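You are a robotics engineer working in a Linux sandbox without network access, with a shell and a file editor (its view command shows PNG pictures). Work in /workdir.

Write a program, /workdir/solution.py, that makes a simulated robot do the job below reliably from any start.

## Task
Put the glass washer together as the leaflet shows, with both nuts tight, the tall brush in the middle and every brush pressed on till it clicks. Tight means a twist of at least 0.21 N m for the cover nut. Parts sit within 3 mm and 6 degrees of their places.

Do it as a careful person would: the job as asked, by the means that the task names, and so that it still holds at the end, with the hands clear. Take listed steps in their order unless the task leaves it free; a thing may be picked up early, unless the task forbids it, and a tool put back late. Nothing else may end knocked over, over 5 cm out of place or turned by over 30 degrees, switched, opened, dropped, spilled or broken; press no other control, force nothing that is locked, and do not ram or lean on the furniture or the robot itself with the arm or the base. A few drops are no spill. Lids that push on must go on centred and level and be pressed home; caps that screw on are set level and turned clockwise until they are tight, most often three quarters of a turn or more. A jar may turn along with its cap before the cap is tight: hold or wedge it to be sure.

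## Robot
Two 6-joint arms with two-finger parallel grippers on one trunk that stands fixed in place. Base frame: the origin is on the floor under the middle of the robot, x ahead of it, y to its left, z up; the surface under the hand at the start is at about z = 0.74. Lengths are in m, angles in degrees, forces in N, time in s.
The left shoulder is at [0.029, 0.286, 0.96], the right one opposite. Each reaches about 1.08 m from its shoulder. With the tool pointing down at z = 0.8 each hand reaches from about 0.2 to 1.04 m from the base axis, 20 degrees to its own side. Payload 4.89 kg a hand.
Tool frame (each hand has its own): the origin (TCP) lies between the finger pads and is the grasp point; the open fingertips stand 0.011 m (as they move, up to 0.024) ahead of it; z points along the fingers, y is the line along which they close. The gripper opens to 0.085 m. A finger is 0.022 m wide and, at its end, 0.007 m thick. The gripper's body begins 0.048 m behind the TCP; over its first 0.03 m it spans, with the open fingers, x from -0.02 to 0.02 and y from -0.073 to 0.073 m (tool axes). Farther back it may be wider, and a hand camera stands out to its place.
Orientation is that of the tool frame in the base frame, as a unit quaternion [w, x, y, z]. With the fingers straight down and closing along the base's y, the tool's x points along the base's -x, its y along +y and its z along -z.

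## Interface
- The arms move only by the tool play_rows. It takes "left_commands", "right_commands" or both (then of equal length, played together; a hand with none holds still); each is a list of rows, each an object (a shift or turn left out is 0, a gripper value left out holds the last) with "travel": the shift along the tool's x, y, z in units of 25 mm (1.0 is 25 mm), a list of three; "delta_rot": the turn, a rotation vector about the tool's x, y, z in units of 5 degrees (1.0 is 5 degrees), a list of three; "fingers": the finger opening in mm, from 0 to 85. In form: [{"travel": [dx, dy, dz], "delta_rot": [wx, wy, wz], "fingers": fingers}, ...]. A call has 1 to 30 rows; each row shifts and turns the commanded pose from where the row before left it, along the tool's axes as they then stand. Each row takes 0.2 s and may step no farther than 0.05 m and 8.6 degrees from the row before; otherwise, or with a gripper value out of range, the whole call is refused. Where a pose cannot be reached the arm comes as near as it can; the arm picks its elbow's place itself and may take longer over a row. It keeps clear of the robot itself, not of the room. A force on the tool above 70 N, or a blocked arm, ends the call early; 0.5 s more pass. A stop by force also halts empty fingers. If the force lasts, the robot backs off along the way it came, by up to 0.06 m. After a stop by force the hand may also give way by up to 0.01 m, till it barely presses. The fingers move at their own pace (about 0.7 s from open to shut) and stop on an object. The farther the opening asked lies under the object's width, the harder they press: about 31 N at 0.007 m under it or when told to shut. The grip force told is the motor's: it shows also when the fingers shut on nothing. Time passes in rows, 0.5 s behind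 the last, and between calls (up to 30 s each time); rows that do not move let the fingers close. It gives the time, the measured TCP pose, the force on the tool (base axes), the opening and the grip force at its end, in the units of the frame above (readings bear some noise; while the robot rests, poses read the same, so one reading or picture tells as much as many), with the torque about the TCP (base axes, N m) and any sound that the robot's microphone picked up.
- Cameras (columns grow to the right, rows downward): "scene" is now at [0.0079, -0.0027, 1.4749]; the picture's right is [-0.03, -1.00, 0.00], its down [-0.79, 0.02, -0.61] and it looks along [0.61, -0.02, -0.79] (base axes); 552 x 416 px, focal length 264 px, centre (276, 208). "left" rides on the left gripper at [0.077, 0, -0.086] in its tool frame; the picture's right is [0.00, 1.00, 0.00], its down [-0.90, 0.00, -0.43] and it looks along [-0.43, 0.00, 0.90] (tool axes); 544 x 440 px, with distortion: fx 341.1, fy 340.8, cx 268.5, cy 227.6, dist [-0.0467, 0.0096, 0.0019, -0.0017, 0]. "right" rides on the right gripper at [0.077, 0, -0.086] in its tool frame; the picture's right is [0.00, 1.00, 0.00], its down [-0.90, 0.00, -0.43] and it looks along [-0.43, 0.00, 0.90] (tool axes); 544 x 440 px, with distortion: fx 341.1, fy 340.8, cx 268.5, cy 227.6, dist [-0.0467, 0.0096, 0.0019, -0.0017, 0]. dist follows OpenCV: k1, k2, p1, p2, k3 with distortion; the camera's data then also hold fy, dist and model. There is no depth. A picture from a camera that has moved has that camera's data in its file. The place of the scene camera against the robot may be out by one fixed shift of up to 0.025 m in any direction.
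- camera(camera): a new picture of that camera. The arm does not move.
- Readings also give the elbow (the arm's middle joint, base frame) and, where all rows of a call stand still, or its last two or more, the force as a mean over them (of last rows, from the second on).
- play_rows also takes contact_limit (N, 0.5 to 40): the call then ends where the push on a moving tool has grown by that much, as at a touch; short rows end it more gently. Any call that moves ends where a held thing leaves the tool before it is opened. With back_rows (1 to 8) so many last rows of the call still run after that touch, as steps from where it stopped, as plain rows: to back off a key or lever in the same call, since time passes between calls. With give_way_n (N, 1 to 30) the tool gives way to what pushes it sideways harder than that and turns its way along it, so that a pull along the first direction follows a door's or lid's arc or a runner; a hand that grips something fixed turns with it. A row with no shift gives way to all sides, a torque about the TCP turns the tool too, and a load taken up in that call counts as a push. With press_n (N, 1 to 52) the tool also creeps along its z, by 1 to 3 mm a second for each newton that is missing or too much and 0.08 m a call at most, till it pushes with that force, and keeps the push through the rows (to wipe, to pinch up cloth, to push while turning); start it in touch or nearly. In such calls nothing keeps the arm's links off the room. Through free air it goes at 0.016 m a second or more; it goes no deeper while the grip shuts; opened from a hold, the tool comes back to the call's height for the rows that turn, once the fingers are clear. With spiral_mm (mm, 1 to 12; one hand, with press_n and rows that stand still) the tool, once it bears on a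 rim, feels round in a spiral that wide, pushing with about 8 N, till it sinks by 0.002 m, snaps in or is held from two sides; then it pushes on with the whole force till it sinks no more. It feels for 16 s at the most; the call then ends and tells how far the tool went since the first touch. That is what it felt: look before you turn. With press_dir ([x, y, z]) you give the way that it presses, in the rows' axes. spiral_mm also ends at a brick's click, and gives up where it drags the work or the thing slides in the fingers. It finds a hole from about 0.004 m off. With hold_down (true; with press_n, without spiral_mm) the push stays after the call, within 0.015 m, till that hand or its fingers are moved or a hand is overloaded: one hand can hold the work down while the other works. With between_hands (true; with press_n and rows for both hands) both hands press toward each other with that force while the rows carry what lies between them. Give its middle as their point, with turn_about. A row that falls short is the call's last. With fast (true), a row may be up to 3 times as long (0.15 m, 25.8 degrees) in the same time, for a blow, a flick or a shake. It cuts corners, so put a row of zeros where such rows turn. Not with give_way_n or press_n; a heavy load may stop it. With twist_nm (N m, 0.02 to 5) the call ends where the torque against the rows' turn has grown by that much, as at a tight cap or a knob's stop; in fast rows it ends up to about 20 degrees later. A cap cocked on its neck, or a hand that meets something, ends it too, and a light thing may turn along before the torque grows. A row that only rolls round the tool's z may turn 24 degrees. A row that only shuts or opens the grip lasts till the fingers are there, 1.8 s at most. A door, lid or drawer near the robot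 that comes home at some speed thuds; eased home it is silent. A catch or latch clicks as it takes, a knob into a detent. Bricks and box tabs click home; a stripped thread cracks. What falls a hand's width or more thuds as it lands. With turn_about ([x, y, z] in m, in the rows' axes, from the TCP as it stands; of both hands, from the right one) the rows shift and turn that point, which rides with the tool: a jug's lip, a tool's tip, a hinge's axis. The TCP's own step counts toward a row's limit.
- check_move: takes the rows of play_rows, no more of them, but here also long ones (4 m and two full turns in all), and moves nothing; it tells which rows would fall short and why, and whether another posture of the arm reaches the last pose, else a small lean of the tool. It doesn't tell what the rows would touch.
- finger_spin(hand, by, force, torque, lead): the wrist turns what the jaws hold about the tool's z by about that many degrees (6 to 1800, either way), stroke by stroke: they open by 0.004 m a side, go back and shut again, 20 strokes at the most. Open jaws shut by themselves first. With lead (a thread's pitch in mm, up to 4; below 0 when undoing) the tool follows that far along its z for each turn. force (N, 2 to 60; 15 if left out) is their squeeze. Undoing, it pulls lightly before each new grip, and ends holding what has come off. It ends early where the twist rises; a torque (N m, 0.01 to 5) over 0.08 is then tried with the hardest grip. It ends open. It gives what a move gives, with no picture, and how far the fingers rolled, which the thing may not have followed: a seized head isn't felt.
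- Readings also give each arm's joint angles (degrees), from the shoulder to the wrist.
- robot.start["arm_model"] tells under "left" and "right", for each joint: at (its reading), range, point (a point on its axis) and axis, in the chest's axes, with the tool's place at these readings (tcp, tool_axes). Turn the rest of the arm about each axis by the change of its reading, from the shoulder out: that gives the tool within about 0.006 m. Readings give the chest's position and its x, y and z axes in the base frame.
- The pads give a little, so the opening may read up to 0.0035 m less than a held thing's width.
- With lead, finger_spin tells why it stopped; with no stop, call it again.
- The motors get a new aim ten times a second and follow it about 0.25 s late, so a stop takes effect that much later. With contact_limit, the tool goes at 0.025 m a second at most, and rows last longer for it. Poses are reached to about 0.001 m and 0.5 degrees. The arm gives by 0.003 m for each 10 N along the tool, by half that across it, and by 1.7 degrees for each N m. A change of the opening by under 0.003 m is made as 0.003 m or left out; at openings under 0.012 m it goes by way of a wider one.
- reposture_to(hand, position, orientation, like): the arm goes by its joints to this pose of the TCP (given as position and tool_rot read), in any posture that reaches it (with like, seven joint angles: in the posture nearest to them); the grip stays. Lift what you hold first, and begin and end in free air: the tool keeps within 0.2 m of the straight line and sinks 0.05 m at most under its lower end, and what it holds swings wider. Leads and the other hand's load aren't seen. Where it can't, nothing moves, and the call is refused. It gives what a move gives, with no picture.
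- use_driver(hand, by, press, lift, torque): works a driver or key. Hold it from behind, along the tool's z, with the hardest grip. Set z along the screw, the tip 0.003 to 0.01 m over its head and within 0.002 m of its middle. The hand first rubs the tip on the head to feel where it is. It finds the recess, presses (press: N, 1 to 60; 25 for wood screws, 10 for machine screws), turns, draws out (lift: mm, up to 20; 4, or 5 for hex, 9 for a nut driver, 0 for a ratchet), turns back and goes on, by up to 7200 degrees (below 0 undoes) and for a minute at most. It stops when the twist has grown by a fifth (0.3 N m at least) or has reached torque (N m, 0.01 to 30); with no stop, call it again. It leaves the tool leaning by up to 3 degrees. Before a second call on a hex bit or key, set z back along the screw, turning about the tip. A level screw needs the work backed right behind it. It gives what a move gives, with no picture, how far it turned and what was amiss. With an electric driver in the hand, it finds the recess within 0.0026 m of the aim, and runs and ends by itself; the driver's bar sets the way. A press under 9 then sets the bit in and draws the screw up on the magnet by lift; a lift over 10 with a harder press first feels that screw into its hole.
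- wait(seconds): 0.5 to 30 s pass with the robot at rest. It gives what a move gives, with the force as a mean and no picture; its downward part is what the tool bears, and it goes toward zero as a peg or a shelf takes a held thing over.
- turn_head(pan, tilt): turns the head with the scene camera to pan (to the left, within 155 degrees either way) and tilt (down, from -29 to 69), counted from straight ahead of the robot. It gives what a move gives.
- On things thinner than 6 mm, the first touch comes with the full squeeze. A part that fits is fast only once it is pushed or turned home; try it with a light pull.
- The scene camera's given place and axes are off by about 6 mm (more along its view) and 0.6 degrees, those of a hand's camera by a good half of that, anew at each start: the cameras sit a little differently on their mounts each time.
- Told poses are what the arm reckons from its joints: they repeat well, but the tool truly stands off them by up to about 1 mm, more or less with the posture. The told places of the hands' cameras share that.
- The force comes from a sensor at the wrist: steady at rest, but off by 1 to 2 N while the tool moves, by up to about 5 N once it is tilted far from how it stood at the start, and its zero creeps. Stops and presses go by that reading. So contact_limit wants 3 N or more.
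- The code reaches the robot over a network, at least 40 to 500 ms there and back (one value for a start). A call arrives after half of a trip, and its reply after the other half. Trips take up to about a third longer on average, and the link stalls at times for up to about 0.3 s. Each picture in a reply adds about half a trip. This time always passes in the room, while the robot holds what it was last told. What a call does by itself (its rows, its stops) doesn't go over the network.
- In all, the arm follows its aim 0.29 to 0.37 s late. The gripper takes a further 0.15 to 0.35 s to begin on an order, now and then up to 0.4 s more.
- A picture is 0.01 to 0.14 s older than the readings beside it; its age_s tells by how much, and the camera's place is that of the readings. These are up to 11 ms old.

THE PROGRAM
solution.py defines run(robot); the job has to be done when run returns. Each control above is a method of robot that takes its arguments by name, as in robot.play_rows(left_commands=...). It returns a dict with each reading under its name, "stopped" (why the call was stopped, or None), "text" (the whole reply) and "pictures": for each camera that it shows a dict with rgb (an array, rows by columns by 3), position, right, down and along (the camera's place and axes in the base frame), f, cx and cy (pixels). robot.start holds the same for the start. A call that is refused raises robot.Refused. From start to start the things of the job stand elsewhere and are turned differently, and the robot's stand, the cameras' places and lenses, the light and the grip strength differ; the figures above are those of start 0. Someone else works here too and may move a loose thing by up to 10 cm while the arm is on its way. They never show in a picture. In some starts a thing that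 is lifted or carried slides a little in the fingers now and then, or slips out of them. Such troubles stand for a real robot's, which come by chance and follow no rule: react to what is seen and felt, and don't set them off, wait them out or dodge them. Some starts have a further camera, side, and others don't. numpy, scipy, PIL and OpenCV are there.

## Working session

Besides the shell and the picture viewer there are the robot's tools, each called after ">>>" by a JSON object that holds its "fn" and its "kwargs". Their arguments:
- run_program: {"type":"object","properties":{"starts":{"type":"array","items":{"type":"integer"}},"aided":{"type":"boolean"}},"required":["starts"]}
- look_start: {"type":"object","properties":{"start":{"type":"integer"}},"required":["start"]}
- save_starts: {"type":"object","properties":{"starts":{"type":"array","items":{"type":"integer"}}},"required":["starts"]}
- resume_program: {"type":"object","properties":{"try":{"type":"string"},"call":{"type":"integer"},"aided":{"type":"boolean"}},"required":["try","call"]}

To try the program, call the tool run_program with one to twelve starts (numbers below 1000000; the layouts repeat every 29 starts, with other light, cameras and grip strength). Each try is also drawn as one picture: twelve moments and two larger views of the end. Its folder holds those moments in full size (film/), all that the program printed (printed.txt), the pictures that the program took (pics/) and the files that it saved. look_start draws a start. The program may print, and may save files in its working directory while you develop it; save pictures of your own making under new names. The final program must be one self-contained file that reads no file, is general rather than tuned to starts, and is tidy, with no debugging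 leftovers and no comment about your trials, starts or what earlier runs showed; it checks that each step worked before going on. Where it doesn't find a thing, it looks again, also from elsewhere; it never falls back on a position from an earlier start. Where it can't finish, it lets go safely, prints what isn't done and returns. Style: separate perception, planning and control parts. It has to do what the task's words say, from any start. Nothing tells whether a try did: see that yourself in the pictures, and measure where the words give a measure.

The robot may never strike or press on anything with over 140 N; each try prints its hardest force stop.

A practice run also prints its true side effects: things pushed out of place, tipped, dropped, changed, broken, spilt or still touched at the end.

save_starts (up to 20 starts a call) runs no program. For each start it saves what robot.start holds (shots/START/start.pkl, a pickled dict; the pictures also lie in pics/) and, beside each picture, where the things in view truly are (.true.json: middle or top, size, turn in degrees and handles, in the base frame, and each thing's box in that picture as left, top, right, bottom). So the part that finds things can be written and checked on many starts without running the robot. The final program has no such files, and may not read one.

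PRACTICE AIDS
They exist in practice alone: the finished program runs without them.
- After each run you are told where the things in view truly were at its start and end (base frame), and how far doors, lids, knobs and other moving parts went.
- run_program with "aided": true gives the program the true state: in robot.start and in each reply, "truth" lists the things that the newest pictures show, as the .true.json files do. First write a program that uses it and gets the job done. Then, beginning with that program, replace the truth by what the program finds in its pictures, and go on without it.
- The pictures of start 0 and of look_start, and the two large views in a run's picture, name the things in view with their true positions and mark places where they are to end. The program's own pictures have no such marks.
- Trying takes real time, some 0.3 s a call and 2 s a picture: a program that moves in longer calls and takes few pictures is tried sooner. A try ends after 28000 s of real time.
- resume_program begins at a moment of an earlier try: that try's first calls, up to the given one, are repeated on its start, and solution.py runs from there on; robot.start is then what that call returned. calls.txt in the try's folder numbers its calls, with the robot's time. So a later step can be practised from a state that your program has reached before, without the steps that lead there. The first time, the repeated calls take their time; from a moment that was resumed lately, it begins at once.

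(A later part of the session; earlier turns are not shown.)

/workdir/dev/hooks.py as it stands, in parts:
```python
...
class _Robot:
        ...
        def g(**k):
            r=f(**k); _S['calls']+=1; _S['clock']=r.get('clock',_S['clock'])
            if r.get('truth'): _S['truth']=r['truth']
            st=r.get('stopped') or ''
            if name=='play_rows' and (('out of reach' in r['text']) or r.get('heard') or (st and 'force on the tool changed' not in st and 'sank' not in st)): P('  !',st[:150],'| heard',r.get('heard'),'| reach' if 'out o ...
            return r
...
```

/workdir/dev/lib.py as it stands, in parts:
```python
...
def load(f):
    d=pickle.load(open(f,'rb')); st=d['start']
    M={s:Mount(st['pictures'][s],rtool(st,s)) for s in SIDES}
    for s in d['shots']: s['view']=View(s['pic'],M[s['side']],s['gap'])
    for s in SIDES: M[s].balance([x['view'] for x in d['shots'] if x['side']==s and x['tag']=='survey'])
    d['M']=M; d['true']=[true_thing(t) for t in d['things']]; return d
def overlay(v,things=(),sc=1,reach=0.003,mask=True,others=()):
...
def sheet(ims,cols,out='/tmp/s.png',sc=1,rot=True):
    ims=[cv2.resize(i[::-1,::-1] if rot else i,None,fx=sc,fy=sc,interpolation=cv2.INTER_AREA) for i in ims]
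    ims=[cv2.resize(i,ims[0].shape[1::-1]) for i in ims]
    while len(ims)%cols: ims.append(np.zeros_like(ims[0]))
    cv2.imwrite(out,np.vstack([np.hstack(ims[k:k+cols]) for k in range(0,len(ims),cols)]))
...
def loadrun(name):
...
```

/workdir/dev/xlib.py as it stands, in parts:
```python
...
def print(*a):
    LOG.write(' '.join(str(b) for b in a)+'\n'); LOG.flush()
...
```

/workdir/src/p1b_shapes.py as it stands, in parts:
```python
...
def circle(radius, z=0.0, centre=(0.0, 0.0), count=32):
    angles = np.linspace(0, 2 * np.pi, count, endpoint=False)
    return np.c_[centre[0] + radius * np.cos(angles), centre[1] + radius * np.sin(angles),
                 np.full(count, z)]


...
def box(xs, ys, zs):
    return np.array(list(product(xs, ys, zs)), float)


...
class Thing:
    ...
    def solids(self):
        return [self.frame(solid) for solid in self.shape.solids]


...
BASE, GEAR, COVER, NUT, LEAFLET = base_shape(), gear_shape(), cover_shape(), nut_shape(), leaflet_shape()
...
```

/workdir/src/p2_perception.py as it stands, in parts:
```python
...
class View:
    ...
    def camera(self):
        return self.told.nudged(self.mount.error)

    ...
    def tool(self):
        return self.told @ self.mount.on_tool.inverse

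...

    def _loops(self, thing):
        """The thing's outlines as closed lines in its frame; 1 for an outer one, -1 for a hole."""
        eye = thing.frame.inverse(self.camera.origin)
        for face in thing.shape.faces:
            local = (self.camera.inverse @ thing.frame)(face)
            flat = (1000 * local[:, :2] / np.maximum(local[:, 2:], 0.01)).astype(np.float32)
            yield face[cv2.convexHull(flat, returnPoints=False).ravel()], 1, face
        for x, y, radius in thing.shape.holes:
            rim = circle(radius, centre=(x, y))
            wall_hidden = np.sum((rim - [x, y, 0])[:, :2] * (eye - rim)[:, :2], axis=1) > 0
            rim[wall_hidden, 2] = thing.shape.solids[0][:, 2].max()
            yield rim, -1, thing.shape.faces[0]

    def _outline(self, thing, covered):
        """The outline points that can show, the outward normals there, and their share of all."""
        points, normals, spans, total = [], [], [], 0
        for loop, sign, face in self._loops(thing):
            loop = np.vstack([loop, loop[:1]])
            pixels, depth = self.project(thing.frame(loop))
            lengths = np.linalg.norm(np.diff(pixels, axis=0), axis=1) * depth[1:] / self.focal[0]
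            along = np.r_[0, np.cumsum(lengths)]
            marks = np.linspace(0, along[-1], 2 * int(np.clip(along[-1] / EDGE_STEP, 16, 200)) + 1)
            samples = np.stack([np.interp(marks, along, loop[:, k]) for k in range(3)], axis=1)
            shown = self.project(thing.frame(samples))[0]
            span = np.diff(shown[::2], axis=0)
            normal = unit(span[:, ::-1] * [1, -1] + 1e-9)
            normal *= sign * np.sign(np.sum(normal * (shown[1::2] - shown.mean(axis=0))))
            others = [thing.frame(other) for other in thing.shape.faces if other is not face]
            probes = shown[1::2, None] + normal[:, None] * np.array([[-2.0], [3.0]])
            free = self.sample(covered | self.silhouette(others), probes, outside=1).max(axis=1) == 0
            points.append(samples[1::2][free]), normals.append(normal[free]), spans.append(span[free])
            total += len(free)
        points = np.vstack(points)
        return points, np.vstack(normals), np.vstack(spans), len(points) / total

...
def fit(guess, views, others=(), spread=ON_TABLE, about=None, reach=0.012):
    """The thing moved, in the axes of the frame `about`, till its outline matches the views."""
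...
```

```bash
cd /workdir && cat src/p5_job.py dev/hooks.py dev/build.py dev/lib.py
```

```text
# ======================================================================================
# The job
# ======================================================================================

@dataclass(eq=False)
class Seat:
    """Where a part belongs, in the base's frame."""
    shape: Shape
    name: str
    frame: Frame
    entry: float        # how far above its seat the part first meets its pin, stud or shaft


def seats():
    """In the leaflet's order."""
    for number, pin in enumerate(PINS, 1):
        yield Seat(GEAR, f"gear {number}", upright(*pin, 0.020), 0.021)
    yield Seat(COVER, "the cover", upright(0, 0, 0.032), 0.046)
    for number, stud in enumerate(STUDS, 1):
        yield Seat(NUT, f"nut {number}", upright(*stud, 0.036), 0.017)
    yield Seat(TALL_BRUSH, "the tall brush", upright(*PINS[0], 0.060), 0.018)
    for number, pin in enumerate(PINS[1:], 1):
        yield Seat(SHORT_BRUSH, f"short brush {number}", upright(*pin, 0.060), 0.018)


class Job:
    TRIES = 6
    NUT_TORQUE, NUT_PITCH, NUT_THREAD = 0.32, 0.00125, 0.008
    SURVEY_HEIGHT = 1.18

    def __init__(self, robot):
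        self.hands = {side: Hand(robot, side) for side in SIDES}
        self.loose = []         # the things on the table, but for the base
        self.base = {}          # the base's frame as each arm reckons it
        self.done, self.to_do = [], list(seats())

    # --- what is where ---------------------------------------------------------------

    def other(self, hand):
        return next(other for other in self.hands.values() if other is not hand)

    def washer(self, hand):
        """The base and the parts on it."""
        base = self.base.get(hand.side)
        if base is None:
            return []
        return [Thing(BASE, base), *(Thing(seat.shape, base @ seat.frame) for seat in self.done)]

    def things(self, hand, but=None):
        return [*self.washer(hand), *(thing for thing in self.loose if thing is not but)]

    def space(self, hand, but=None, above=TABLE):
        other = self.other(hand)
        points = np.vstack([*(thing.points for thing in self.things(hand, but)),
                            tool_frame(other.aim)(hand_points(round(other.gap, 3)))])
        return Space(hand.arm, points[points[:, 2] >= above])

    def carried(self, hand, view):
        return [] if hand.load is None else [Thing(hand.load.shape, view.tool @ hand.load.frame)]

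    # --- moving about ----------------------------------------------------------------

    def park(self, hand):
        home = pose([0.42, 0.50 * SIDES[hand.side], 1.08])
        if np.abs(hand.aim - home).max() > 0.01:
            hand.move(*self.space(hand).route(hand.aim, home, hand.gap, hand.load), tolerance=0.01)

    def travel(self, hand, goal, fingers=None, tolerance=0.004):
        self.park(self.other(hand))
        way = self.space(hand).route(hand.aim, goal, max(hand.gap, fingers or 0), hand.load)
        hand.move(*way, fingers=fingers, tolerance=tolerance)

    def view_from(self, hand, options):
        """A picture from the first of the poses that is free, or None."""
        free = self.space(hand).room(options, OPEN, hand.load) > 0.02
        if not free.any():
            return None
        self.travel(hand, options[free.argmax()], fingers=None if hand.load else OPEN, tolerance=0.01)
        return hand.look()

    # --- finding things --------------------------------------------------------------

    def survey(self, attempt):
        """Pictures of the whole table; each attempt takes them from other places."""
        xs, ys, yaw = [((0.40, 0.66), (0.44, 0.14), 0), ((0.30, 0.53, 0.74), (0.56, 0.30, 0.02), 0),
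                       ((0.36, 0.62), (0.50, 0.22, -0.06), -50)][attempt % 3]
        views = []
        for side, hand in self.hands.items():
            for row, y in enumerate(ys):
                for x in xs[::(-1) ** row]:
                    spot = viewing_pose([x, y * SIDES[side], self.SURVEY_HEIGHT], 0, yaw * SIDES[side], -15)
                    views.append(self.view_from(hand, [spot]))
        return [view for view in views if view]

    def view_base(self, hand, base):
        views = []
        for yaw, pitch, distance in ((70, 0, 0.26), (0, -25, 0.25), (0, 15, 0.30), (-70, 10, 0.26), (-140, -10, 0.26)):
            options = [viewing_pose(base.middle, distance + extra, yaw * SIDES[hand.side], pitch)
                       for extra in (0, 0.04, 0.08, 0.14)]
            views.append(self.view_from(hand, options))
        return [view for view in views if view]

    def get_ready(self):
        """Finds the base, calibrates both cameras on it, and then finds the rest."""
        for hand in self.hands.values():
            hand.move(at_height(hand.aim, max(hand.aim[2], 1.08)), tolerance=0.01)
        views = []
        for attempt in range(3):
            views += self.survey(attempt)
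            for hand in self.hands.values():
                hand.mount.balance([view for view in views if view.mount is hand.mount])
            self.loose = take_stock(views)
            bases = [thing for thing in self.loose if thing.shape is BASE]
            if bases and any(thing.shape is LEAFLET for thing in self.loose):
                break
        if not bases:
            raise Trouble("the base is not to be seen")
        for hand in reversed(self.hands.values()):
            around = self.view_base(hand, bases[0])
            base = with_studs_found(calibrate(hand.mount, bases[0], around), around)
            if not believable(base):
                raise Trouble("the base is not where it was seen")
            same_way = next(iter(self.base.values()), base.frame)
            self.base[hand.side] = base.frame @ upright(0, 0, 0, 180 * round((same_way.yaw - base.frame.yaw) / 180))
            views += around
        leaflets = [thing for thing in self.loose if thing.shape is LEAFLET]
        self.loose = leaflets + take_stock(views, [*leaflets, base])

    def restock(self, shape):
        """Surveys the table till it shows a thing of that shape."""
        for attempt in range(3):
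            views = self.survey(attempt)
            leaflets = [thing for thing in self.loose if thing.shape is LEAFLET]
            self.loose = leaflets + take_stock(views, [*leaflets, *self.washer(self.hands["left"])])
            if any(thing.shape is shape for thing in self.loose):
                return
        raise Trouble(f"no {shape.name} is to be seen")

    def find_again(self, hand, thing, view):
        """Looks for a thing that is not where it was: in that view, then from higher up."""
        self.loose.remove(thing)
        others = self.things(hand)
        shapes = BRUSHES if thing.shape in BRUSHES else [thing.shape]
        views = []
        for yaw in (0, -60 * SIDES[hand.side]):
            options = [viewing_pose(thing.middle, distance, yaw, -15) for distance in (0.33, 0.38, 0.44)]
            views += filter(None, [self.view_from(hand, options)])
            found = [new for new in search(shapes, views, others) if new.shape is thing.shape]
            if found:
                self.loose.append(min(found, key=lambda new: np.linalg.norm(new.middle - thing.middle)))
                return

    # --- taking ----------------------------------------------------------------------

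    def plan_grip(self, hand, thing, like=None):
        """The best grip for that hand and its merit; `like` is one to keep to if it still serves."""
        options = [(cost if like is None else cost + np.abs(grip.pose - like.pose) @ [2, 2, 0, 0.01, 0, 0], grip)
                   for cost, grip in grips(thing) if thing.shape is not COVER or self.can_place_cover(hand, thing, grip)]
        space = self.space(hand, thing)
        plans = [space.best([(cost, grip.way, grip) for cost, grip in options if grip.opening == opening], opening)
                 for opening in {grip.opening for _, grip in options}]
        return max(plans, key=lambda plan: plan[1], default=(None, -np.inf))

    def can_place_cover(self, hand, cover, grip):
        load = Thing(COVER, tool_frame(grip.pose).inverse @ cover.frame)
        return self.plan_placing(hand, load, self.to_do[0], grip.pose[3], cover)[0] is not None

    def choose(self, shape):
        """Which thing of that shape to take next, with which hand and how."""
        plans = []
        for thing, hand in product([thing for thing in self.loose if thing.shape is shape], self.hands.values()):
            grip, merit = self.plan_grip(hand, thing)
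            if grip:
                across = max(-SIDES[hand.side] * thing.middle[1], -0.05)
                plans.append((merit - 4 * across - 0.2 * np.linalg.norm(hand.aim[:2] - thing.middle[:2]), thing, hand, grip))
        if not plans:
            raise Trouble(f"no {shape.name} can be reached")
        return max(plans, key=lambda plan: plan[0])[1:]

    def pick(self, shape):
        if not any(thing.shape is shape for thing in self.loose):
            self.restock(shape)
        thing, hand, grip = self.choose(shape)
        for _ in range(4):
            self.travel(hand, grip.above, fingers=grip.opening)
            view = hand.look()
            seen = fit(thing, [view], self.things(hand, thing))
            LOG("pre", hand, thing, seen, grip)
            if seen.score < 0.6 or seen.seen < 0.2:
                self.find_again(hand, thing, view)
                raise Trouble(f"the {shape.name} was not where it had been seen")
            thing.frame, before = seen.frame, grip
            grip = self.plan_grip(hand, thing, before)[0]
            if grip is None:
                raise Trouble(f"the {shape.name} cannot be reached")
            if np.abs(grip.pose - before.pose) @ [1, 1, 0, 0.0005, 0, 0] < 0.008 and grip.opening == before.opening:
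                break
        hand.move(raised(grip.pose, grip.rise - 0.01), tolerance=0.001)
        if hand.feel_to(grip.pose) or not hand.grip(grip.width):
            hand.set_fingers(grip.opening)
            hand.move(grip.above)
            raise Trouble(f"the {shape.name} was not gripped")
        view = hand.look()
        seen = fit(thing, [view], self.things(hand, thing), reach=0.006)
        hand.load = Thing(shape, view.tool.inverse @ seen.frame)
        LOG("gripped", hand, thing, seen)
        self.loose.remove(thing)
        hand.move(raised(hand.aim, 0.03))
        return hand

    def check_load(self, hand):
        """Sees whether the thing is still held, and how it sits in the fingers now."""
        view = hand.look()
        guess, = self.carried(hand, view)
        seen = fit(guess, [view], spread=IN_HAND[guess.shape], about=view.tool, reach=0.008)
        LOG("held", hand, guess, seen, view)
        if seen.score < 0.5:
            raise Trouble(f"the {guess.shape.name} does not sit in the fingers as it should")
        if guess.shape is not GEAR or np.linalg.norm(seen.frame.origin - guess.frame.origin) > 0.003:
            hand.load = Thing(guess.shape, view.tool.inverse @ seen.frame)
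        return view

    def hand_over(self, giver):
        """Passes a brush held by its side to the other hand, which takes it by its top."""
        taker = self.other(giver)
        place = [0.5, 0.0, 1.08]
        self.travel(giver, handover_poses(giver.side, giver.load, place)[0])
        view = self.check_load(giver)
        taking = handover_poses(giver.side, giver.load, place)[1]
        taker.move(advanced(taking, -0.09), fingers=0.080, tolerance=0.001)
        if taker.feel_to(taking) or not taker.grip(0.052):
            taker.set_fingers(0.080)
            taker.move(advanced(taking, -0.09))
            raise Trouble("the brush was not handed over")
        depth = (tool_frame(taker.measured).inverse @ view.tool @ giver.load.frame).origin[2]
        taker.load, giver.load = Thing(giver.load.shape, Frame([0, 0, depth], turn("y", 180))), None
        giver.set_fingers(0.080)
        giver.move(advanced(giver.aim, -0.08))
        return taker

    # --- placing ---------------------------------------------------------------------

    def plan_placing(self, hand, load, seat, near_yaw, but=None):
        """The yaw at which the hand best sets its load on the seat, and its merit."""
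        place = self.base[hand.side] @ seat.frame
        sweep = (-95, -60, -30, 30, 60, 95) if load.shape is NUT else ()
        options = []
        for yaw in placing_yaws(load, place):
            goal = placing_pose(load, place, yaw)
            poses = [goal, raised(goal, 0.03), raised(goal, 0.06), *(goal + [0, 0, 0, extra, 0, 0] for extra in sweep)]
            options.append((abs(yaw - near_yaw) / 900 + abs(yaw) / 900, poses, yaw))
        return self.space(hand, but, place.origin[2] + 0.002).best(options, RELEASE[load.shape])

    def place(self, hand):
        """Brings the load to a free seat and slides it on as far as it goes. Returns the seat."""
        shape = hand.load.shape
        first = self.to_do[:1] if shape is GEAR and not self.done else self.to_do
        plans = [(*self.plan_placing(hand, hand.load, seat, hand.aim[3]), seat) for seat in first if seat.shape is shape]
        yaw, _, seat = max(plans, key=lambda plan: plan[1])
        if yaw is None:
            raise Trouble(f"there is no room to put on {seat.name}")

        def seated():
            return placing_pose(hand.load, self.base[hand.side] @ seat.frame, yaw)
        self.travel(hand, raised(seated(), seat.entry + 0.015))
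        view = self.check_load(hand)
        LOG("base", hand, self, view)
        goal = seated()
        hand.move(raised(goal, seat.entry + 0.010), tolerance=0.0006)
        rest = self.NUT_THREAD if shape is NUT else 0.0
        hand.feel_to(raised(goal, -0.008))
        LOG("touch", hand, goal)
        for _ in range(2):
            if hand.measured[2] - goal[2] > rest + 0.004:
                hand.press(8, spiral=0.005)
                LOG("spiral", hand, goal)
        if hand.measured[2] - goal[2] > rest + 0.004:
            hand.move(raised(goal, seat.entry + 0.015))
            raise Trouble(f"{seat.name} did not go on")
        return seat

    def tighten(self, hand, seat):
        start = hand.measured
        for _ in range(12):
            tight = hand.screw(360, self.NUT_TORQUE, self.NUT_PITCH)
            LOG("screw", hand, start)
            if tight:
                return
            hand.move(at_height(start, hand.aim[2]), tolerance=0.001)
        raise Trouble(f"{seat.name} does not get tight")

    def click(self, hand, seat):
        for force in (22, 30):
            hand.press(force, rows=6)
            LOG("press", hand)
            if hand.heard:
                return
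        raise Trouble(f"{seat.name} did not click")

    def release(self, hand):
        hand.ease()
        shape, hand.load = hand.load.shape, None
        hand.set_fingers(RELEASE[shape])
        hand.move(raised(hand.aim, 0.06))

    def put_on_next(self):
        shape = self.to_do[0].shape
        hand = next((hand for hand in self.hands.values() if hand.load), None) or self.pick(shape)
        if hand.load.frame.tilt < 135:
            hand = self.hand_over(hand)
        seat = self.place(hand)
        if shape is NUT:
            self.tighten(hand, seat)
        elif shape in BRUSHES:
            self.click(hand, seat)
        self.release(hand)
        self.to_do.remove(seat)
        self.done.append(seat)
        LOG("done", hand, self, seat)

    def recover(self):
        for hand in self.hands.values():
            if hand.load and hand.gap < WIDTH[hand.load.shape] - 0.005:
                hand.load = None

    def assemble(self):
        self.get_ready()
        while self.to_do:
            for attempt in range(self.TRIES):
                try:
                    self.put_on_next()
                    break
                except Trouble as trouble:
                    LOG("TROUBLE", trouble)
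                    if attempt == self.TRIES - 1:
                        raise
                    self.recover()
        for hand in self.hands.values():
            self.park(hand)


RELEASE = {GEAR: 0.036, COVER: 0.030, NUT: 0.044, TALL_BRUSH: 0.066, SHORT_BRUSH: 0.066}
WIDTH = {GEAR: 0.018, COVER: 0.012, NUT: 0.029, TALL_BRUSH: 0.052, SHORT_BRUSH: 0.052}
IN_HAND = {GEAR: (0.002, 0.001, 0.002, 0, 0.001, 0), NUT: (0.002, 0.001, 0.002, 0, 0.002, 0),
           COVER: (0.002, 0.001, 0.002, 0.02, 0.02, 0.02), TALL_BRUSH: (0.0005, 0.0005, 0.001, 0.005, 0.005, 0),
           SHORT_BRUSH: (0.0005, 0.0005, 0.001, 0.005, 0.005, 0)}


def run(robot):
    job = Job(robot)
    try:
        job.assemble()
    except Trouble as trouble:
        print(f"Stopped: {trouble}. Not done: {', '.join(seat.name for seat in job.to_do)}.")


# ---- DEV ----
import pickle, traceback, time
np.set_printoptions(suppress=True, precision=2, linewidth=200)
_L=open('log.txt','w'); _S={'n':0,'truth':None,'shots':[],'calls':0,'clock':0}
_NAMES={'glass washer base':'base','brush gear':'gear','gear cover':'cover','tall brush':'tall brush','short brush':'short brush','cover nut':'nut','leaflet':'leaflet'}
def P(*a): _L.write('[%d c%d p%d] '%(_S['clock'],_S['calls'],len(_S['shots'])-1)+' '.join(str(b) for b in a)+'\n'); _L.flush()
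def _mm(v): return (np.asarray(v)*1000).round(1)
def _true(t):
    c=[q for q in (_S['truth'] or []) if _NAMES.get(q['name'])==t.shape.name]
    if not c: return ''
    q=min(c,key=lambda q:np.linalg.norm(t.middle-q['centre'])); return 'TRUE d=%s tilt %s'%(_mm(np.array(q['centre'])-t.middle),q['tilt'])
def _ld(f): 
    return '%s ax %s'%(_mm(f.origin),np.degrees(f.axes[:,2]).round(1))
def LOG(tag,*a):
    try:
        h=a[0]; s=h.side[0].upper() if isinstance(h,Hand) else ''
        if tag=='pre': P(tag,s,a[1].shape.name,a[2].middle.round(3).tolist(),'moved',_mm(a[2].middle-a[1].middle)[:2],'sc %.2f/%.2f'%(a[2].score,a[2].seen),'yaw %.0f op %.0f'%(a[3].pose[3],a[3].opening*1000),_true(a[2]))
        elif tag=='gripped': P(tag,s,_ld(h.load.frame),'sc %.2f/%.2f'%(a[2].score,a[2].seen),'gap %.1f'%(h.gap*1000),_true(a[2]))
        elif tag=='held': P(tag,s,_ld(a[3].tool.inverse@a[2].frame),'d',_mm((a[3].tool.inverse@a[2].frame).origin-h.load.frame.origin),'sc %.2f/%.2f'%(a[2].score,a[2].seen),'gap %.1f'%(h.gap*1000),_true(a[2]))
        elif tag=='base':
            j,v=a[1:]; w=j.washer(h); b=fit(w[0],[v],w[1:]+j.loose+j.carried(h,v),reach=0.006); P(tag,s,_mm(b.frame.origin-w[0].frame.origin)[:2],'%.2f'%wrap(b.frame.yaw-w[0].frame.yaw),'sc %.2f/%.2f'%(b.score,b.seen))
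        elif tag in('touch','spiral','screw'): P(tag,s,_mm((h.measured-a[1])[:3]),(h.measured-a[1])[3:].round(1),'F',h.force.round(1),'T',h.torque,h.heard,h.stop[:60],h.reading.get('fingers rolled',''))
        elif tag=='press': P(tag,s,'z %.4f'%h.measured[2],'F',h.force.round(1),h.heard,h.stop[:60])
        elif tag=='done': P(tag,s,a[2].name)
        else: P(tag,*[getattr(x,'side',x) for x in a])
    except Exception: P('logfail',tag,traceback.format_exc()[-300:])
class _Robot:
    def __init__(s,r): s._r=r; s.start=r.start; s.Refused=r.Refused
    def __getattr__(s,name):
        f=getattr(s._r,name)
        def g(**k):
            r=f(**k); _S['calls']+=1; _S['clock']=r.get('clock',_S['clock'])
            if r.get('truth'): _S['truth']=r['truth']
            st=r.get('stopped') or ''
            if name=='play_rows' and (('out of reach' in r['text']) or r.get('heard') or (st and 'force on the tool changed' not in st and 'sank' not in st)): P('  !',st[:150],'| heard',r.get('heard'),'| reach' if 'out of reach' in r['text'] else '',[k2 for k2 in k if k2.endswith('commands')])
            return r
        return g
_look=Hand.look
def _look2(h):
    v=_look(h); _S['shots'].append(dict(side=h.side,rgb=v.rgb,told=(v.told.origin,v.told.axes),focal=v.focal,centre=v.centre,dist=v.distortion,gap=v.gap,truth=_S['truth'],load=h.load and (h.load.shape.name,h.load.frame.origin,h.load.frame.axes))); return v
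Hand.look=_look2
_run=run; _Job=Job
class Job(_Job):
    def __init__(s,r): _Job.__init__(s,r); _S['job']=s
def run(robot):
    t0=time.time()
    try: _run(_Robot(robot))
    except Exception: P(traceback.format_exc()); print(traceback.format_exc()[-600:])
    j=_S['job']; P('END todo',[s.name for s in j.to_do],'real %.0f cpu %.0f'%(time.time()-t0,time.process_time()))
    pickle.dump(dict(shots=_S['shots'],mounts={s:(h.mount.on_tool.origin,h.mount.on_tool.axes,h.mount.error,h.mount.white) for s,h in j.hands.items()},base={s:(f.origin,f.axes) for s,f in j.base.items()},start={k:v for k,v in robot.start.items() if k!='pictures'}),open('data.pkl','wb'))
import sys,glob,re
src=''.join(open(f).read() for f in sorted(glob.glob('/workdir/src/p*.py'),key=lambda f:f.replace('_','0')))
if 'final' in sys.argv: src=re.sub(r'^ *LOG\(.*\n','',src,flags=re.M)
else:
    src+=open('/workdir/dev/hooks.py').read()
    for f in sys.argv[1:]: src+='\n'+open(f).read()
compile(src,'solution.py','exec'); open('/workdir/solution.py','w').write(src); print(len(src.splitlines()),'lines')
import pickle,glob,sys,time,os
for _f in sorted(glob.glob('/workdir/src/p*.py'), key=lambda f: f.replace('_','0')):
    exec(compile(open(_f).read(),_f,'exec'))
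np.set_printoptions(suppress=True, precision=4, linewidth=170)
NAMES={'glass washer base':BASE,'brush gear':GEAR,'gear cover':COVER,'tall brush':TALL_BRUSH,'short brush':SHORT_BRUSH,'cover nut':NUT,'leaflet':LEAFLET}
def rtool(r,side):
    w,x,y,z=r[f'{side}_tool_rot']; return Frame(r[f'{side}_position'],Rotation.from_quat([x,y,z,w]).as_matrix())
def true_thing(t):
    sh=NAMES[t['name']]; c=t['centre']
    if sh in BRUSHES and c[2]<0.775:
        R=turn('z',t['yaw'])@turn('y',90); return Thing(sh,Frame(np.array([c[0],c[1],0.766])-R[:,2]*sh.height/2,R))
    if sh is LEAFLET:
        f=upright(c[0],c[1],TABLE,t['yaw']+90); return Thing(sh,f.nudged([-0.0965,0,0,0,0,0]))
    return Thing(sh,upright(c[0],c[1],TABLE,t['yaw']))
def load(f):
    d=pickle.load(open(f,'rb')); st=d['start']
    M={s:Mount(st['pictures'][s],rtool(st,s)) for s in SIDES}
    for s in d['shots']: s['view']=View(s['pic'],M[s['side']],s['gap'])
    for s in SIDES: M[s].balance([x['view'] for x in d['shots'] if x['side']==s and x['tag']=='survey'])
    d['M']=M; d['true']=[true_thing(t) for t in d['things']]; return d
def overlay(v,things=(),sc=1,reach=0.003,mask=True,others=()):
    im=cv2.resize(v.rgb[...,::-1],None,fx=sc,fy=sc,interpolation=cv2.INTER_CUBIC)
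    P=lambda p:tuple(np.round((p+0.5)*sc-0.5).astype(int))
    if mask:
        cs,_=cv2.findContours(cv2.resize(v.hidden.astype(np.uint8),None,fx=sc,fy=sc),cv2.RETR_LIST,cv2.CHAIN_APPROX_SIMPLE); cv2.drawContours(im,cs,-1,(255,0,255),1)
    for t in things:
        e=v.edges(t,reach,v.hidden|v.silhouette([s for o in others for s in o.solids],1))
        if e is None: continue
        px=v.project(t.frame(e.points))[0]
        for p,q,f in zip(px,e.pixels,e.found):
            cv2.circle(im,P(p),1,(0,0,255),-1)
            if f: cv2.circle(im,P(q),0 if sc<2 else 1,(0,255,0),-1)
    return im
def sheet(ims,cols,out='/tmp/s.png',sc=1,rot=True):
    ims=[cv2.resize(i[::-1,::-1] if rot else i,None,fx=sc,fy=sc,interpolation=cv2.INTER_AREA) for i in ims]
    ims=[cv2.resize(i,ims[0].shape[1::-1]) for i in ims]
    while len(ims)%cols: ims.append(np.zeros_like(ims[0]))
    cv2.imwrite(out,np.vstack([np.hstack(ims[k:k+cols]) for k in range(0,len(ims),cols)]))
def crop(v,im,t,size,sc):
    c=v.project(t.middle)[0]*sc; return cv2.getRectSubPix(im,(size,size),(float(c[0]),float(c[1])))
SH={s.name:s for s in KIT}
def LOG(*a): pass
def loadrun(name):
    d=pickle.load(open(glob.glob(f'/workdir/runs/*{name}')[-1]+'/data.pkl','rb')); M={}
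    for s,(o,a,e,w) in d['mounts'].items():
        m=Mount.__new__(Mount); m.on_tool=Frame(o,a); m.error=e; m.white=w; M[s]=m
    V=[]
    for s in d['shots']:
        o,a=s['told']; v=View(dict(rgb=s['rgb'],position=o,right=a[:,0],down=a[:,1],along=a[:,2],f=s['focal'][0],fy=s['focal'][1],cx=s['centre'][0],cy=s['centre'][1],dist=s['dist']),M[s['side']],s['gap'])
        v.side=s['side']; v.truth=s['truth']; v.load=s['load'] and Thing(SH[s['load'][0]],Frame(*s['load'][1:])); V.append(v)
    d['V']=V; d['M']=M; d['base']={s:Frame(*f) for s,f in d['base'].items()}; return d
```

View /workdir/start0/pics/000_scene.png

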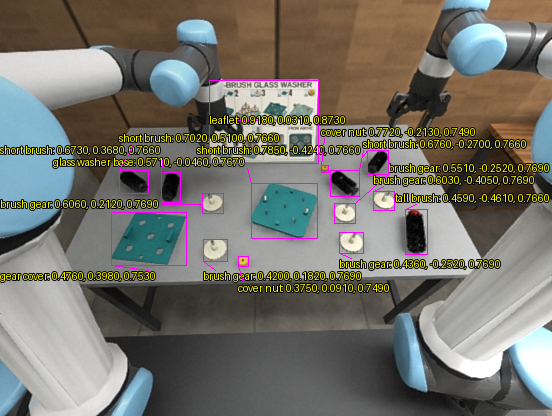

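```bash
cd /workdir && ls runs && cat runs/014_start4/log.txt | cut -c1-220; cat dev/t_c.py dev/t_g.py dev/t_held.py
```

```text
003_start3
004_start0
005_start0
006_start0
007_start0
008_start0
009_start0
010_start0
011_start0
012_start12
012_start15
012_start26
012_start34
012_start4
012_start9
013_start0
013_start15
013_start26
013_start4
014_start0
014_start4
[109 c51 p16] pre R gear [0.31, -0.186, 0.769] moved [-0.6 -0.6] sc 0.93/1.00 yaw 0 op 40 TRUE d=[-0.4  0.5  0. ] tilt 0
[115 c55 p17] gripped R [ 1.  -0.9 36.9] ax [ -0.2  -0.  -57.3] sc 1.00/0.63 gap 17.5 TRUE d=[-0.2  1.2  0. ] tilt 0
[121 c59 p18] held R [ 2.1 -1.1 35.1] ax [ -0.2  -0.  -57.3] d [ 1.1 -0.2 -1.8] sc 1.00/0.65 gap 17.5 TRUE d=[ 1.4  0.7 -1.7] tilt 0
[121 c59 p18] base R [-0.9  0. ] 0.15 sc 0.95/0.62
[125 c61 p18] touch R [-0.4 -0.5 -0.1] [-0.1  0.   0. ] F [ 0.3  0.3 -0.1] T [-0.03  0.06  0.02]  stopped in row 1 (right hand): the force on the tool changed 
[128 c63 p18] done R gear 1
[136 c66 p19] pre L gear [0.4, 0.347, 0.769] moved [0.3 0.2] sc 0.95/0.98 yaw 0 op 40 TRUE d=[-0.1 -0.9  0. ] tilt 0
[142 c70 p20] gripped L [ 0.3  1.  37.7] ax [ -0.1   0.  -57.3] sc 0.90/0.66 gap 17.5 TRUE d=[-0.2 -1.1  0. ] tilt 0
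[150 c74 p21] held L [ 1.3  1.1 37.3] ax [ -0.1   0.  -57.3] d [ 1.   0.1 -0.3] sc 0.93/0.64 gap 17.5 TRUE d=[ 0.4 -1.7 -0.1] tilt 0
[150 c74 p21] base L [-0.2  0.1] -0.07 sc 1.00/0.26
[157 c78 p21] touch L [ 0.2  0.  -0.3] [-0.1 -0.1 -0. ] F [ 0.3 -0.9  0.7] T [0.1  0.01 0.02]  stopped in row 1 (left hand): the force on the tool changed  
[160 c80 p21] done L gear 2
[170 c83 p22] pre R gear [0.734, -0.392, 0.769] moved [-1.2 -0.6] sc 0.98/1.00 yaw 0 op 40 TRUE d=[-0.2  0.3  0. ] tilt 0
[176 c87 p23] gripped R [ 0.6 -0.9 38. ] ax [ -0.2  -0.  -57.3] sc 0.86/0.65 gap 17.5 TRUE d=[-0.2  0.5  0. ] tilt 0
[184 c91 p24] held R [ 1.7 -1.1 35.7] ax [ -0.2  -0.  -57.3] d [ 1.2 -0.2 -2.2] sc 0.85/0.63 gap 17.5 TRUE d=[ 1.4  1.9 -2.3] tilt 0
[184 c91 p24] base R [-0.5 -0.3] 0.25 sc 1.00/0.25
[190 c95 p24] touch R [-0.1 -0.2 -0.2] [-0.2  0.   0.1] F [-0.9 -0.3  0.1] T [-0.1  -0.01  0.02]  stopped in row 1 (right hand): the force on the tool changed 
[193 c97 p24] done R gear 4
[198 c100 p25] pre R gear [0.637, -0.055, 0.769] moved [-0.6 -0.4] sc 1.00/1.00 yaw 0 op 40 TRUE d=[-0.5  0.4  0. ] tilt 0
[205 c105 p26] gripped R [ 0.8 -0.9 37.8] ax [ -0.2   0.3 -57.3] sc 0.86/0.67 gap 17.8 TRUE d=[-0.1  1.4  0. ] tilt 0
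[212 c109 p27] held R [ 2.  -1.  36.6] ax [ -0.2   0.3 -57.3] d [ 1.1 -0.1 -1.2] sc 0.89/0.65 gap 17.8 TRUE d=[ 1.7  0.5 -0.9] tilt 0
[212 c109 p27] base R [ 0.8 -0.3] -0.04 sc 0.96/0.52
[215 c111 p27] touch R [-0.5 -0.4 18.2] [0.1 0.4 0. ] F [ 0.7  0.2 -0.9] T [-0.03  0.05 -0.01]  stopped in row 1 (right hand): the force on the tool changed 
[228 c112 p27] spiral R [-2.3 -1.7 -0.5] [ 0.1  0.6 -0. ] F [0.4 1.1 1.2] T [-0.01  0.    0.01]  stopped in row 3 (right hand): it sank and bears again, or i 
[231 c114 p27] done R gear 5
[235 c117 p28] pre R gear [0.278, -0.012, 0.769] moved [-0.2 -0.9] sc 0.95/0.98 yaw 0 op 40 TRUE d=[-0.1  1.2  0. ] tilt 0
[241 c121 p29] gripped R [ 0.9 -0.9 37.1] ax [ -0.4  -0.1 -57.3] sc 0.90/0.67 gap 17.5 TRUE d=[0.1 1.1 0. ] tilt 0
[247 c125 p30] held R [ 2.6 -1.3 35.1] ax [ -0.4  -0.1 -57.3] d [ 1.7 -0.4 -2. ] sc 0.89/0.63 gap 17.5 TRUE d=[ 0.8  2.7 -2.3] tilt 0
[247 c125 p30] base R [-0.5 -0.4] 0.40 sc 0.99/0.49
[254 c129 p30] touch R [-0.5 -0.1 -0. ] [-0.1 -0.   0.1] F [-0.1 -0.3 -0.6] T [-0.04 -0.01  0.03]  stopped in row 1 (right hand): the force on the tool changed 
[257 c131 p30] done R gear 3
[261 c134 p31] pre R cover [0.554, 0.156, 0.753] moved [-0.5 -1.3] sc 0.89/0.83 yaw -8 op 34 TRUE d=[-0.2  0.1  0. ] tilt 0
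[269 c138 p32] gripped R [ 0.2 69.5 31.4] ax [  0.1   0.1 -57.3] sc 0.67/0.34 gap 11.9 TRUE d=[0.3 0.1 0. ] tilt 0
[276 c142 p33] held R [ 0.2 69.1 30.1] ax [  0.5   0.2 -57.3] d [ 0.  -0.4 -1.2] sc 0.92/0.34 gap 11.9 TRUE d=[-0.  -0.7 -1. ] tilt 0
[276 c142 p33] base R [0. 0.] 0.00 sc 0.00/0.00
[280 c144 p33] touch R [-0.2  0.2 28.6] [ 0.1 -0.2  0.1] F [ 0.1  0.  -1.6] T [ 0.    0.05 -0.01]  stopped in row 2 (right hand): the force on the tool changed 
[287 c145 p33] spiral R [-2.3 -0.8  1.5] [0.8 1.4 1.3] F [-0.1  0.3  0.1] T [0.   0.15 0.  ]  stopped in row 3 (right hand): it sank and bears again, or i 
[290 c147 p33] done R the cover
[296 c150 p34] pre R nut [0.592, -0.324, 0.748] moved [-0.9 -0.6] sc 0.95/1.00 yaw 0 op 46 TRUE d=[-0.4  0.9  0.5] tilt 0
[303 c154 p35] gripped R [ 0.4 -0.9 26.4] ax [ -0.3  -0.1 -57.3] sc 1.00/0.50 gap 27.6 TRUE d=[0.3 1.  0.5] tilt 0
[311 c158 p36] held R [ 0.2 -0.9 26.6] ax [ -0.3  -0.1 -57.3] d [-0.2  0.   0.2] sc 1.00/0.50 gap 27.6 TRUE d=[-0.4  1.1  0.2] tilt 0
[311 c158 p36] base R [-1.5 -0.2] 0.54 sc 1.00/0.31
[316 c161 p36] touch R [-0.6 -0.3 15.6] [ 0.  -0.1 -0.3] F [-0.6  0.   0.5] T [-0.05 -0.03  0.  ]  stopped in row 1 (right hand): the force on the tool changed 
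[319 c162 p36] spiral R [-1.6 -0.4  7.9] [ 0.  -0.1 -0.1] F [0.  0.4 0.8] T [-0.04  0.1   0.  ]  stopped in row 3 (right hand): it sank and bears again, or i 
[350 c163 p36] screw R [-1.  -0.1 -1.2] [ 0.  -0.  -0.3] F [ 0.   0.5 -0.3] T [-0.09 -0.06  0.  ]   360.0
[382 c165 p36] screw R [-0.9  0.1 -2.4] [ 0.3  0.2 -0.2] F [-0.2  0.2  0.2] T [-0.04 -0.06 -0.02]   360.0
[414 c167 p36] screw R [-1.   0.  -3.4] [-0.5  0.5 -0.2] F [0.1 0.2 0.3] T [-0.05 -0.03 -0.01]   360.0
[445 c169 p36] screw R [-1.2  0.2 -4.6] [ 0.2  0.1 -0.2] F [-0.1  0.1 -0.2] T [-0.04 -0.05  0.01]   360.0
[477 c171 p36] screw R [-1.1  0.  -5.9] [ 0.2  0.3 -0.1] F [0.4 0.5 0.1] T [-0.11  0.01  0.03]   360.0
[509 c173 p36] screw R [-1.  -0.1 -7. ] [-0.1  0.2 -0.1] F [ 0.3  0.4 -0.2] T [-0.1  -0.01  0.02]   360.0
[523 c175 p36] screw R [ 0.  -0.5 -7.5] [-21.7   0.3  -0. ] F [-0.2  0.2  0. ] T [-0.08 -0.05 -0.01]  the twist at the wrist rose to the torque asked for 9.0
[526 c177 p36] done R nut 2
[531 c180 p37] pre R nut [0.543, -0.212, 0.748] moved [-0.8  0.5] sc 1.00/1.00 yaw -45 op 46 TRUE d=[0.2 0.1 0.5] tilt 0
[538 c184 p38] gripped R [-0.3 -0.9 26.1] ax [  0.   -0.  -57.3] sc 1.00/0.50 gap 28.3 TRUE d=[0.  1.1 0.5] tilt 1
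[544 c188 p39] held R [-0.4 -0.9 26.2] ax [  0.   -0.  -57.3] d [-0.1 -0.   0.2] sc 1.00/0.50 gap 28.3 TRUE d=[-0.3  0.3  0.4] tilt 1
[544 c188 p39] base R [-2.   0.2] 0.56 sc 1.00/0.19
[548 c190 p39] touch R [ 0.2 -0.1 14.9] [ 0.   0.  -0.2] F [-0.1 -0.3 -0.5] T [-0.04 -0.01 -0.01]  stopped in row 1 (right hand): the force on the tool changed 
[552 c191 p39] spiral R [-0.5 -0.4  7.7] [0.  0.7 0. ] F [0.7 0.6 0.5] T [-0.04 -0.07 -0.02]  stopped in row 3 (right hand): it sank and bears again, or i 
[582 c192 p39] screw R [-0.4  0.2 -0.5] [ 0.3  0.3 -0.3] F [ 0.1 -0.2  0.3] T [ 0.03 -0.01 -0.01]   360.0
[613 c194 p39] screw R [-0.8  0.3 -1.6] [-0.3  0.1 -0.1] F [ 0.3  0.5 -0.3] T [-0.06  0.02  0.  ]   360.0
[644 c196 p39] screw R [-0.1  0.3 -2.5] [-0.   0.5  0.5] F [-0.2  0.7 -0.2] T [-0.11 -0.07  0.01]   360.0
[675 c198 p39] screw R [-0.6  0.2 -3.6] [ 0.3 -0.1 -0.7] F [ 0.3  0.5 -0.7] T [-0.12  0.01 -0.01]   360.0
[706 c200 p39] screw R [-0.1 -0.1 -5. ] [-0.   0.5  1. ] F [ 0.5  0.  -0.5] T [-0.01  0.01 -0.01]   360.0
[737 c202 p39] screw R [-0.3  0.1 -6.2] [ 0.2  0.2 -0.2] F [ 0.4  0.3 -0.2] T [-0.06  0.01  0.  ]   360.0
[752 c204 p39] screw R [-0.3  0.1 -6.5] [-20.    0.1   0.1] F [0.9 0.4 0.2] T [-0.08  0.1   0.01]  the twist at the wrist rose to the torque asked for 8.0
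[755 c206 p39] done R nut 1
[759 c209 p40] pre R tall brush [0.518, -0.469, 0.766] moved [-0.  -0.5] sc 0.97/0.80 yaw 49 op 72 TRUE d=[-0.8  0.7  0. ] tilt 90
[766 c213 p41] gripped R [85.  -0.8  2.6] ax [-57.3   0.    0.1] sc 0.87/0.44 gap 51.4 TRUE d=[-0.4  0.5  0. ] tilt 90
[774 c217 p42] held R [84.9 -1.   2. ] ax [-57.3   0.    0. ] d [-0.1 -0.2 -0.6] sc 0.93/0.42 gap 51.4 TRUE d=[-0.7  1.5 -0.3] tilt 45
[787 c222 p42] TROUBLE there is no room to put on the tall brush
[787 c222 p42] TROUBLE there is no room to put on the tall brush
[787 c222 p42] TROUBLE there is no room to put on the tall brush
[787 c222 p42] TROUBLE there is no room to put on the tall brush
[787 c222 p42] TROUBLE there is no room to put on the tall brush
[787 c222 p42] TROUBLE there is no room to put on the tall brush
[787 c222 p42] END todo ['the tall brush', 'short brush 1', 'short brush 2', 'short brush 3', 'short brush 4'] real 556 cpu 27
exec(open('/workdir/dev/lib.py').read())
ims=[]
for n in (0,4):
    d=loadrun(f'014_start{n}'); pre,g,h=d['V'][31:34]; t=Thing(COVER,g.tool@h.load.frame)
    for v,tt in ((pre,t),(g,t),(h,Thing(COVER,h.tool@h.load.frame))):
        a=fit(tt,[v]); b=fit(tt,[v],spread=(.005,.005,.005,.02,.02,.02)); print(((a.frame.origin-tt.frame.origin)*1000).round(1),'%.2f %.2f'%(a.frame.yaw-tt.frame.yaw,a.score),((b.frame.origin-tt.frame.origin)*1000).round(1),np.degrees(b.frame.axes[:2,2]).round(2),'%.2f %.2f'%(b.frame.yaw-tt.frame.yaw,b.score))
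        ims.append(overlay(v,[a],sc=2,mask=False))
sheet(ims[:2],2,sc=0.9)
exec(open('/workdir/dev/lib.py').read())
D=[loadrun(f'013_start{n}') for n in (0,4,15,26)]
for mix in ((0,1,0),(0,.5,.5),(0.3,.4,.3),(-.2,.6,.6)):
    PAINTS['cream']=(mix,0.05); print(mix)
    for d in D:
        pre,g,h=d['V'][16:19]; t=Thing(GEAR,g.tool@h.load.frame); a=fit(t,[pre]); b=fit(t,[g]); az=fit(t,[pre],spread=(.01,.01,.01,0,0,0))
        o=[(g.tool.inverse@a.frame).origin,[az.frame.origin[2]-0.74],(g.tool.inverse@b.frame).origin]
        for v in (g,h): f=fit(Thing(GEAR,v.tool@h.load.frame),[v],spread=(.005,.005,.005,0,0,0),about=v.tool); o.append((v.tool.inverse@f.frame).origin)
        print('  ',*[(np.array(x)*1000).round(1) for x in o],'%.2f %.2f %.2f'%(a.score,b.score,f.score))
exec(open('/workdir/dev/lib.py').read())
st=pickle.load(open('shots/0/start.pkl','rb'))
M={s:Mount(st['pictures'][s],rtool(st,s)) for s in SIDES}
for s in SIDES: M[s].error=np.load(f'dev/he0_{s[0].upper()}.npy')[4:10]
def V(f,gap):
    d=pickle.load(open(f,'rb')); s=list(d['pictures'])[0]; return View(d['pictures'][s],M[s],gap),s
flip=turn('y',180)
ims=[]
def held(f,shape,rel,gap,spread):
    v,s=V(f,gap); t=fit(Thing(shape,v.tool@rel),[v],spread=spread,about=v.tool,reach=0.008)
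    r=v.tool.inverse@t.frame; e=Rotation.from_matrix(r.axes@rel.axes.T).as_rotvec(degrees=True)
    print(f[5:],s,(r.origin*1000).round(2),e.round(2),'sc %.2f seen %.2f'%(t.score,t.seen),'world z %.4f tilt %.2f'%(t.frame.origin[2],t.frame.tilt)); ims.append(overlay(v,[t],sc=2))
SP=(0.005,0.002,0.005,0.02,0.1,0)
for f in ['006_start0/g_grip','006_start0/g_hover','007_start0/gh00','007_start0/gh11','007_start0/gh-11','007_start0/gh1-1','007_start0/gh-1-1']: held(f'runs/{f}.pkl',GEAR,Frame([0,0,0.037],flip),0.0177,SP)
for f in ['n_up','n_hover']: held(f'runs/008_start0/{f}.pkl',NUT,Frame([0,0,0.0265],flip),0.0285,SP)
for f in ['c_up','c_mid','c_hover']: held(f'runs/007_start0/{f}.pkl',COVER,Frame([0,0.07,0.031],flip),0.012,(0.005,0.002,0.005,0.05,0.1,0.05))
for f,b in [('thover',TALL_BRUSH),('tB2',TALL_BRUSH),('shover',SHORT_BRUSH),('sB2',SHORT_BRUSH)]: held(f'runs/011_start0/{f}.pkl',b,Frame([0,0,b.height-0.022],flip),0.052,SP)
sheet([ims[k] for k in (0,4,7,9,11,12,13,14)],4,sc=0.45)
```

```bash
cd /workdir && python - <<'E'
import re
s=open('src/p2_perception.py').read()
old=s[s.index("    def _loops(self, thing):"):s.index("    def _outline(self")]
new='''    def _loops(self, thing):
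        """The thing's outlines as closed lines in its frame; 1 for an outer one, -1 for a hole."""
        for face in thing.shape.faces:
            local = (self.camera.inverse @ thing.frame)(face)
            flat = (1000 * local[:, :2] / np.maximum(local[:, 2:], 0.01)).astype(np.float32)
            yield face[cv2.convexHull(flat, returnPoints=False).ravel()], 1, face
        for x, y, radius in thing.shape.holes:
            face = thing.shape.faces[0]
            yield circle(radius, face[:, 2].max(), (x, y)), -1, face

'''
s=s.replace(old,new)
open('src/p2_perception.py','w').write(s)
E
cat > dev/t_c.py <<'E'
exec(open('/workdir/dev/lib.py').read())
ims=[]
plate=COVER.faces[0]; top=box((-0.09,0.09),(-0.09,0.09),[0.004])
ribs=COVER.solids[1:]
for name,faces in (('plate',[plate]),('top',[top]),('top+ribs',[top,*ribs])):
  COVER.faces=faces; print(name)
  for n in (0,4):
    d=loadrun(f'014_start{n}'); pre,g,h=d['V'][31:34]; t=Thing(COVER,g.tool@h.load.frame)
    for v,tt in ((pre,t),(g,t),(h,Thing(COVER,h.tool@h.load.frame))):
        a=fit(tt,[v]); b=fit(tt,[v],spread=(.005,.005,.005,.02,.02,.02)); print('  ',((a.frame.origin-tt.frame.origin)*1000).round(1),'%.2f %.2f'%(a.frame.yaw-tt.frame.yaw,a.score),((b.frame.origin-tt.frame.origin)*1000).round(1),np.degrees(b.frame.axes[:2,2]).round(2),'%.2f %.2f'%(b.frame.yaw-tt.frame.yaw,b.score))
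        if name=='top': ims.append(overlay(v,[a],sc=2,mask=False))
sheet(ims[3:6],3,sc=0.6)
E
python dev/t_c.py
```

```text
plate
   [ 0.4 -1.1  0. ] 0.41 0.94 [ 0.4 -1.   1.1] [-0.07  0.34] 0.38 0.96
   [-0. -0.  0.] -0.00 0.72 [ 0.  -0.2  1.1] [-0.32 -0.04] -0.05 0.91
   [-0.1 -0.2  0. ] -0.19 0.69 [-0.1 -0.6  0.5] [ 0.21 -2.26] -0.44 0.68
   [ 0.4 -0.3  0. ] 0.06 0.91 [ 0.3 -0.5  1.2] [-0.29 -0.26] 0.04 0.93
   [0.  0.1 0. ] 0.01 0.69 [ 0.  -0.3  1.4] [-0.12 -0.17] 0.08 0.99
   [-0.3  0.1  0. ] 0.07 0.58 [-0.3 -0.1  1.3] [0.13 0.14] 0.12 0.81
top
   [ 0.4 -1.1  0. ] 0.41 0.94 [ 0.4 -1.   1.1] [-0.07  0.34] 0.38 0.96
   [-0. -0.  0.] -0.00 0.72 [ 0.  -0.2  1.1] [-0.32 -0.04] -0.05 0.91
   [-0.1 -0.2  0. ] -0.19 0.69 [-0.1 -0.6  0.5] [ 0.21 -2.26] -0.44 0.68
   [ 0.4 -0.3  0. ] 0.06 0.91 [ 0.3 -0.5  1.2] [-0.29 -0.26] 0.04 0.93
   [0.  0.1 0. ] 0.01 0.69 [ 0.  -0.3  1.4] [-0.12 -0.17] 0.08 0.99
   [-0.3  0.1  0. ] 0.07 0.58 [-0.3 -0.1  1.3] [0.13 0.14] 0.12 0.81
top+ribs
   [ 0.4 -1.1  0. ] 0.42 0.95 [ 0.4 -1.   1.1] [-0.1   0.32] 0.39 0.96
   [-0. -0.  0.] -0.00 0.72 [ 0.  -0.2  1.1] [-0.32 -0.04] -0.05 0.91
   [-0.1 -0.2  0. ] -0.19 0.69 [-0.1 -0.6  0.5] [ 0.21 -2.26] -0.44 0.68
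   [ 0.3 -0.4  0. ] 0.04 0.91 [ 0.3 -0.5  1.1] [-0.31 -0.24] 0.04 0.93
   [0.  0.1 0. ] 0.01 0.69 [ 0.  -0.3  1.4] [-0.12 -0.17] 0.08 0.99
   [-0.3  0.1  0. ] 0.07 0.58 [-0.3 -0.1  1.3] [0.13 0.14] 0.12 0.81
```

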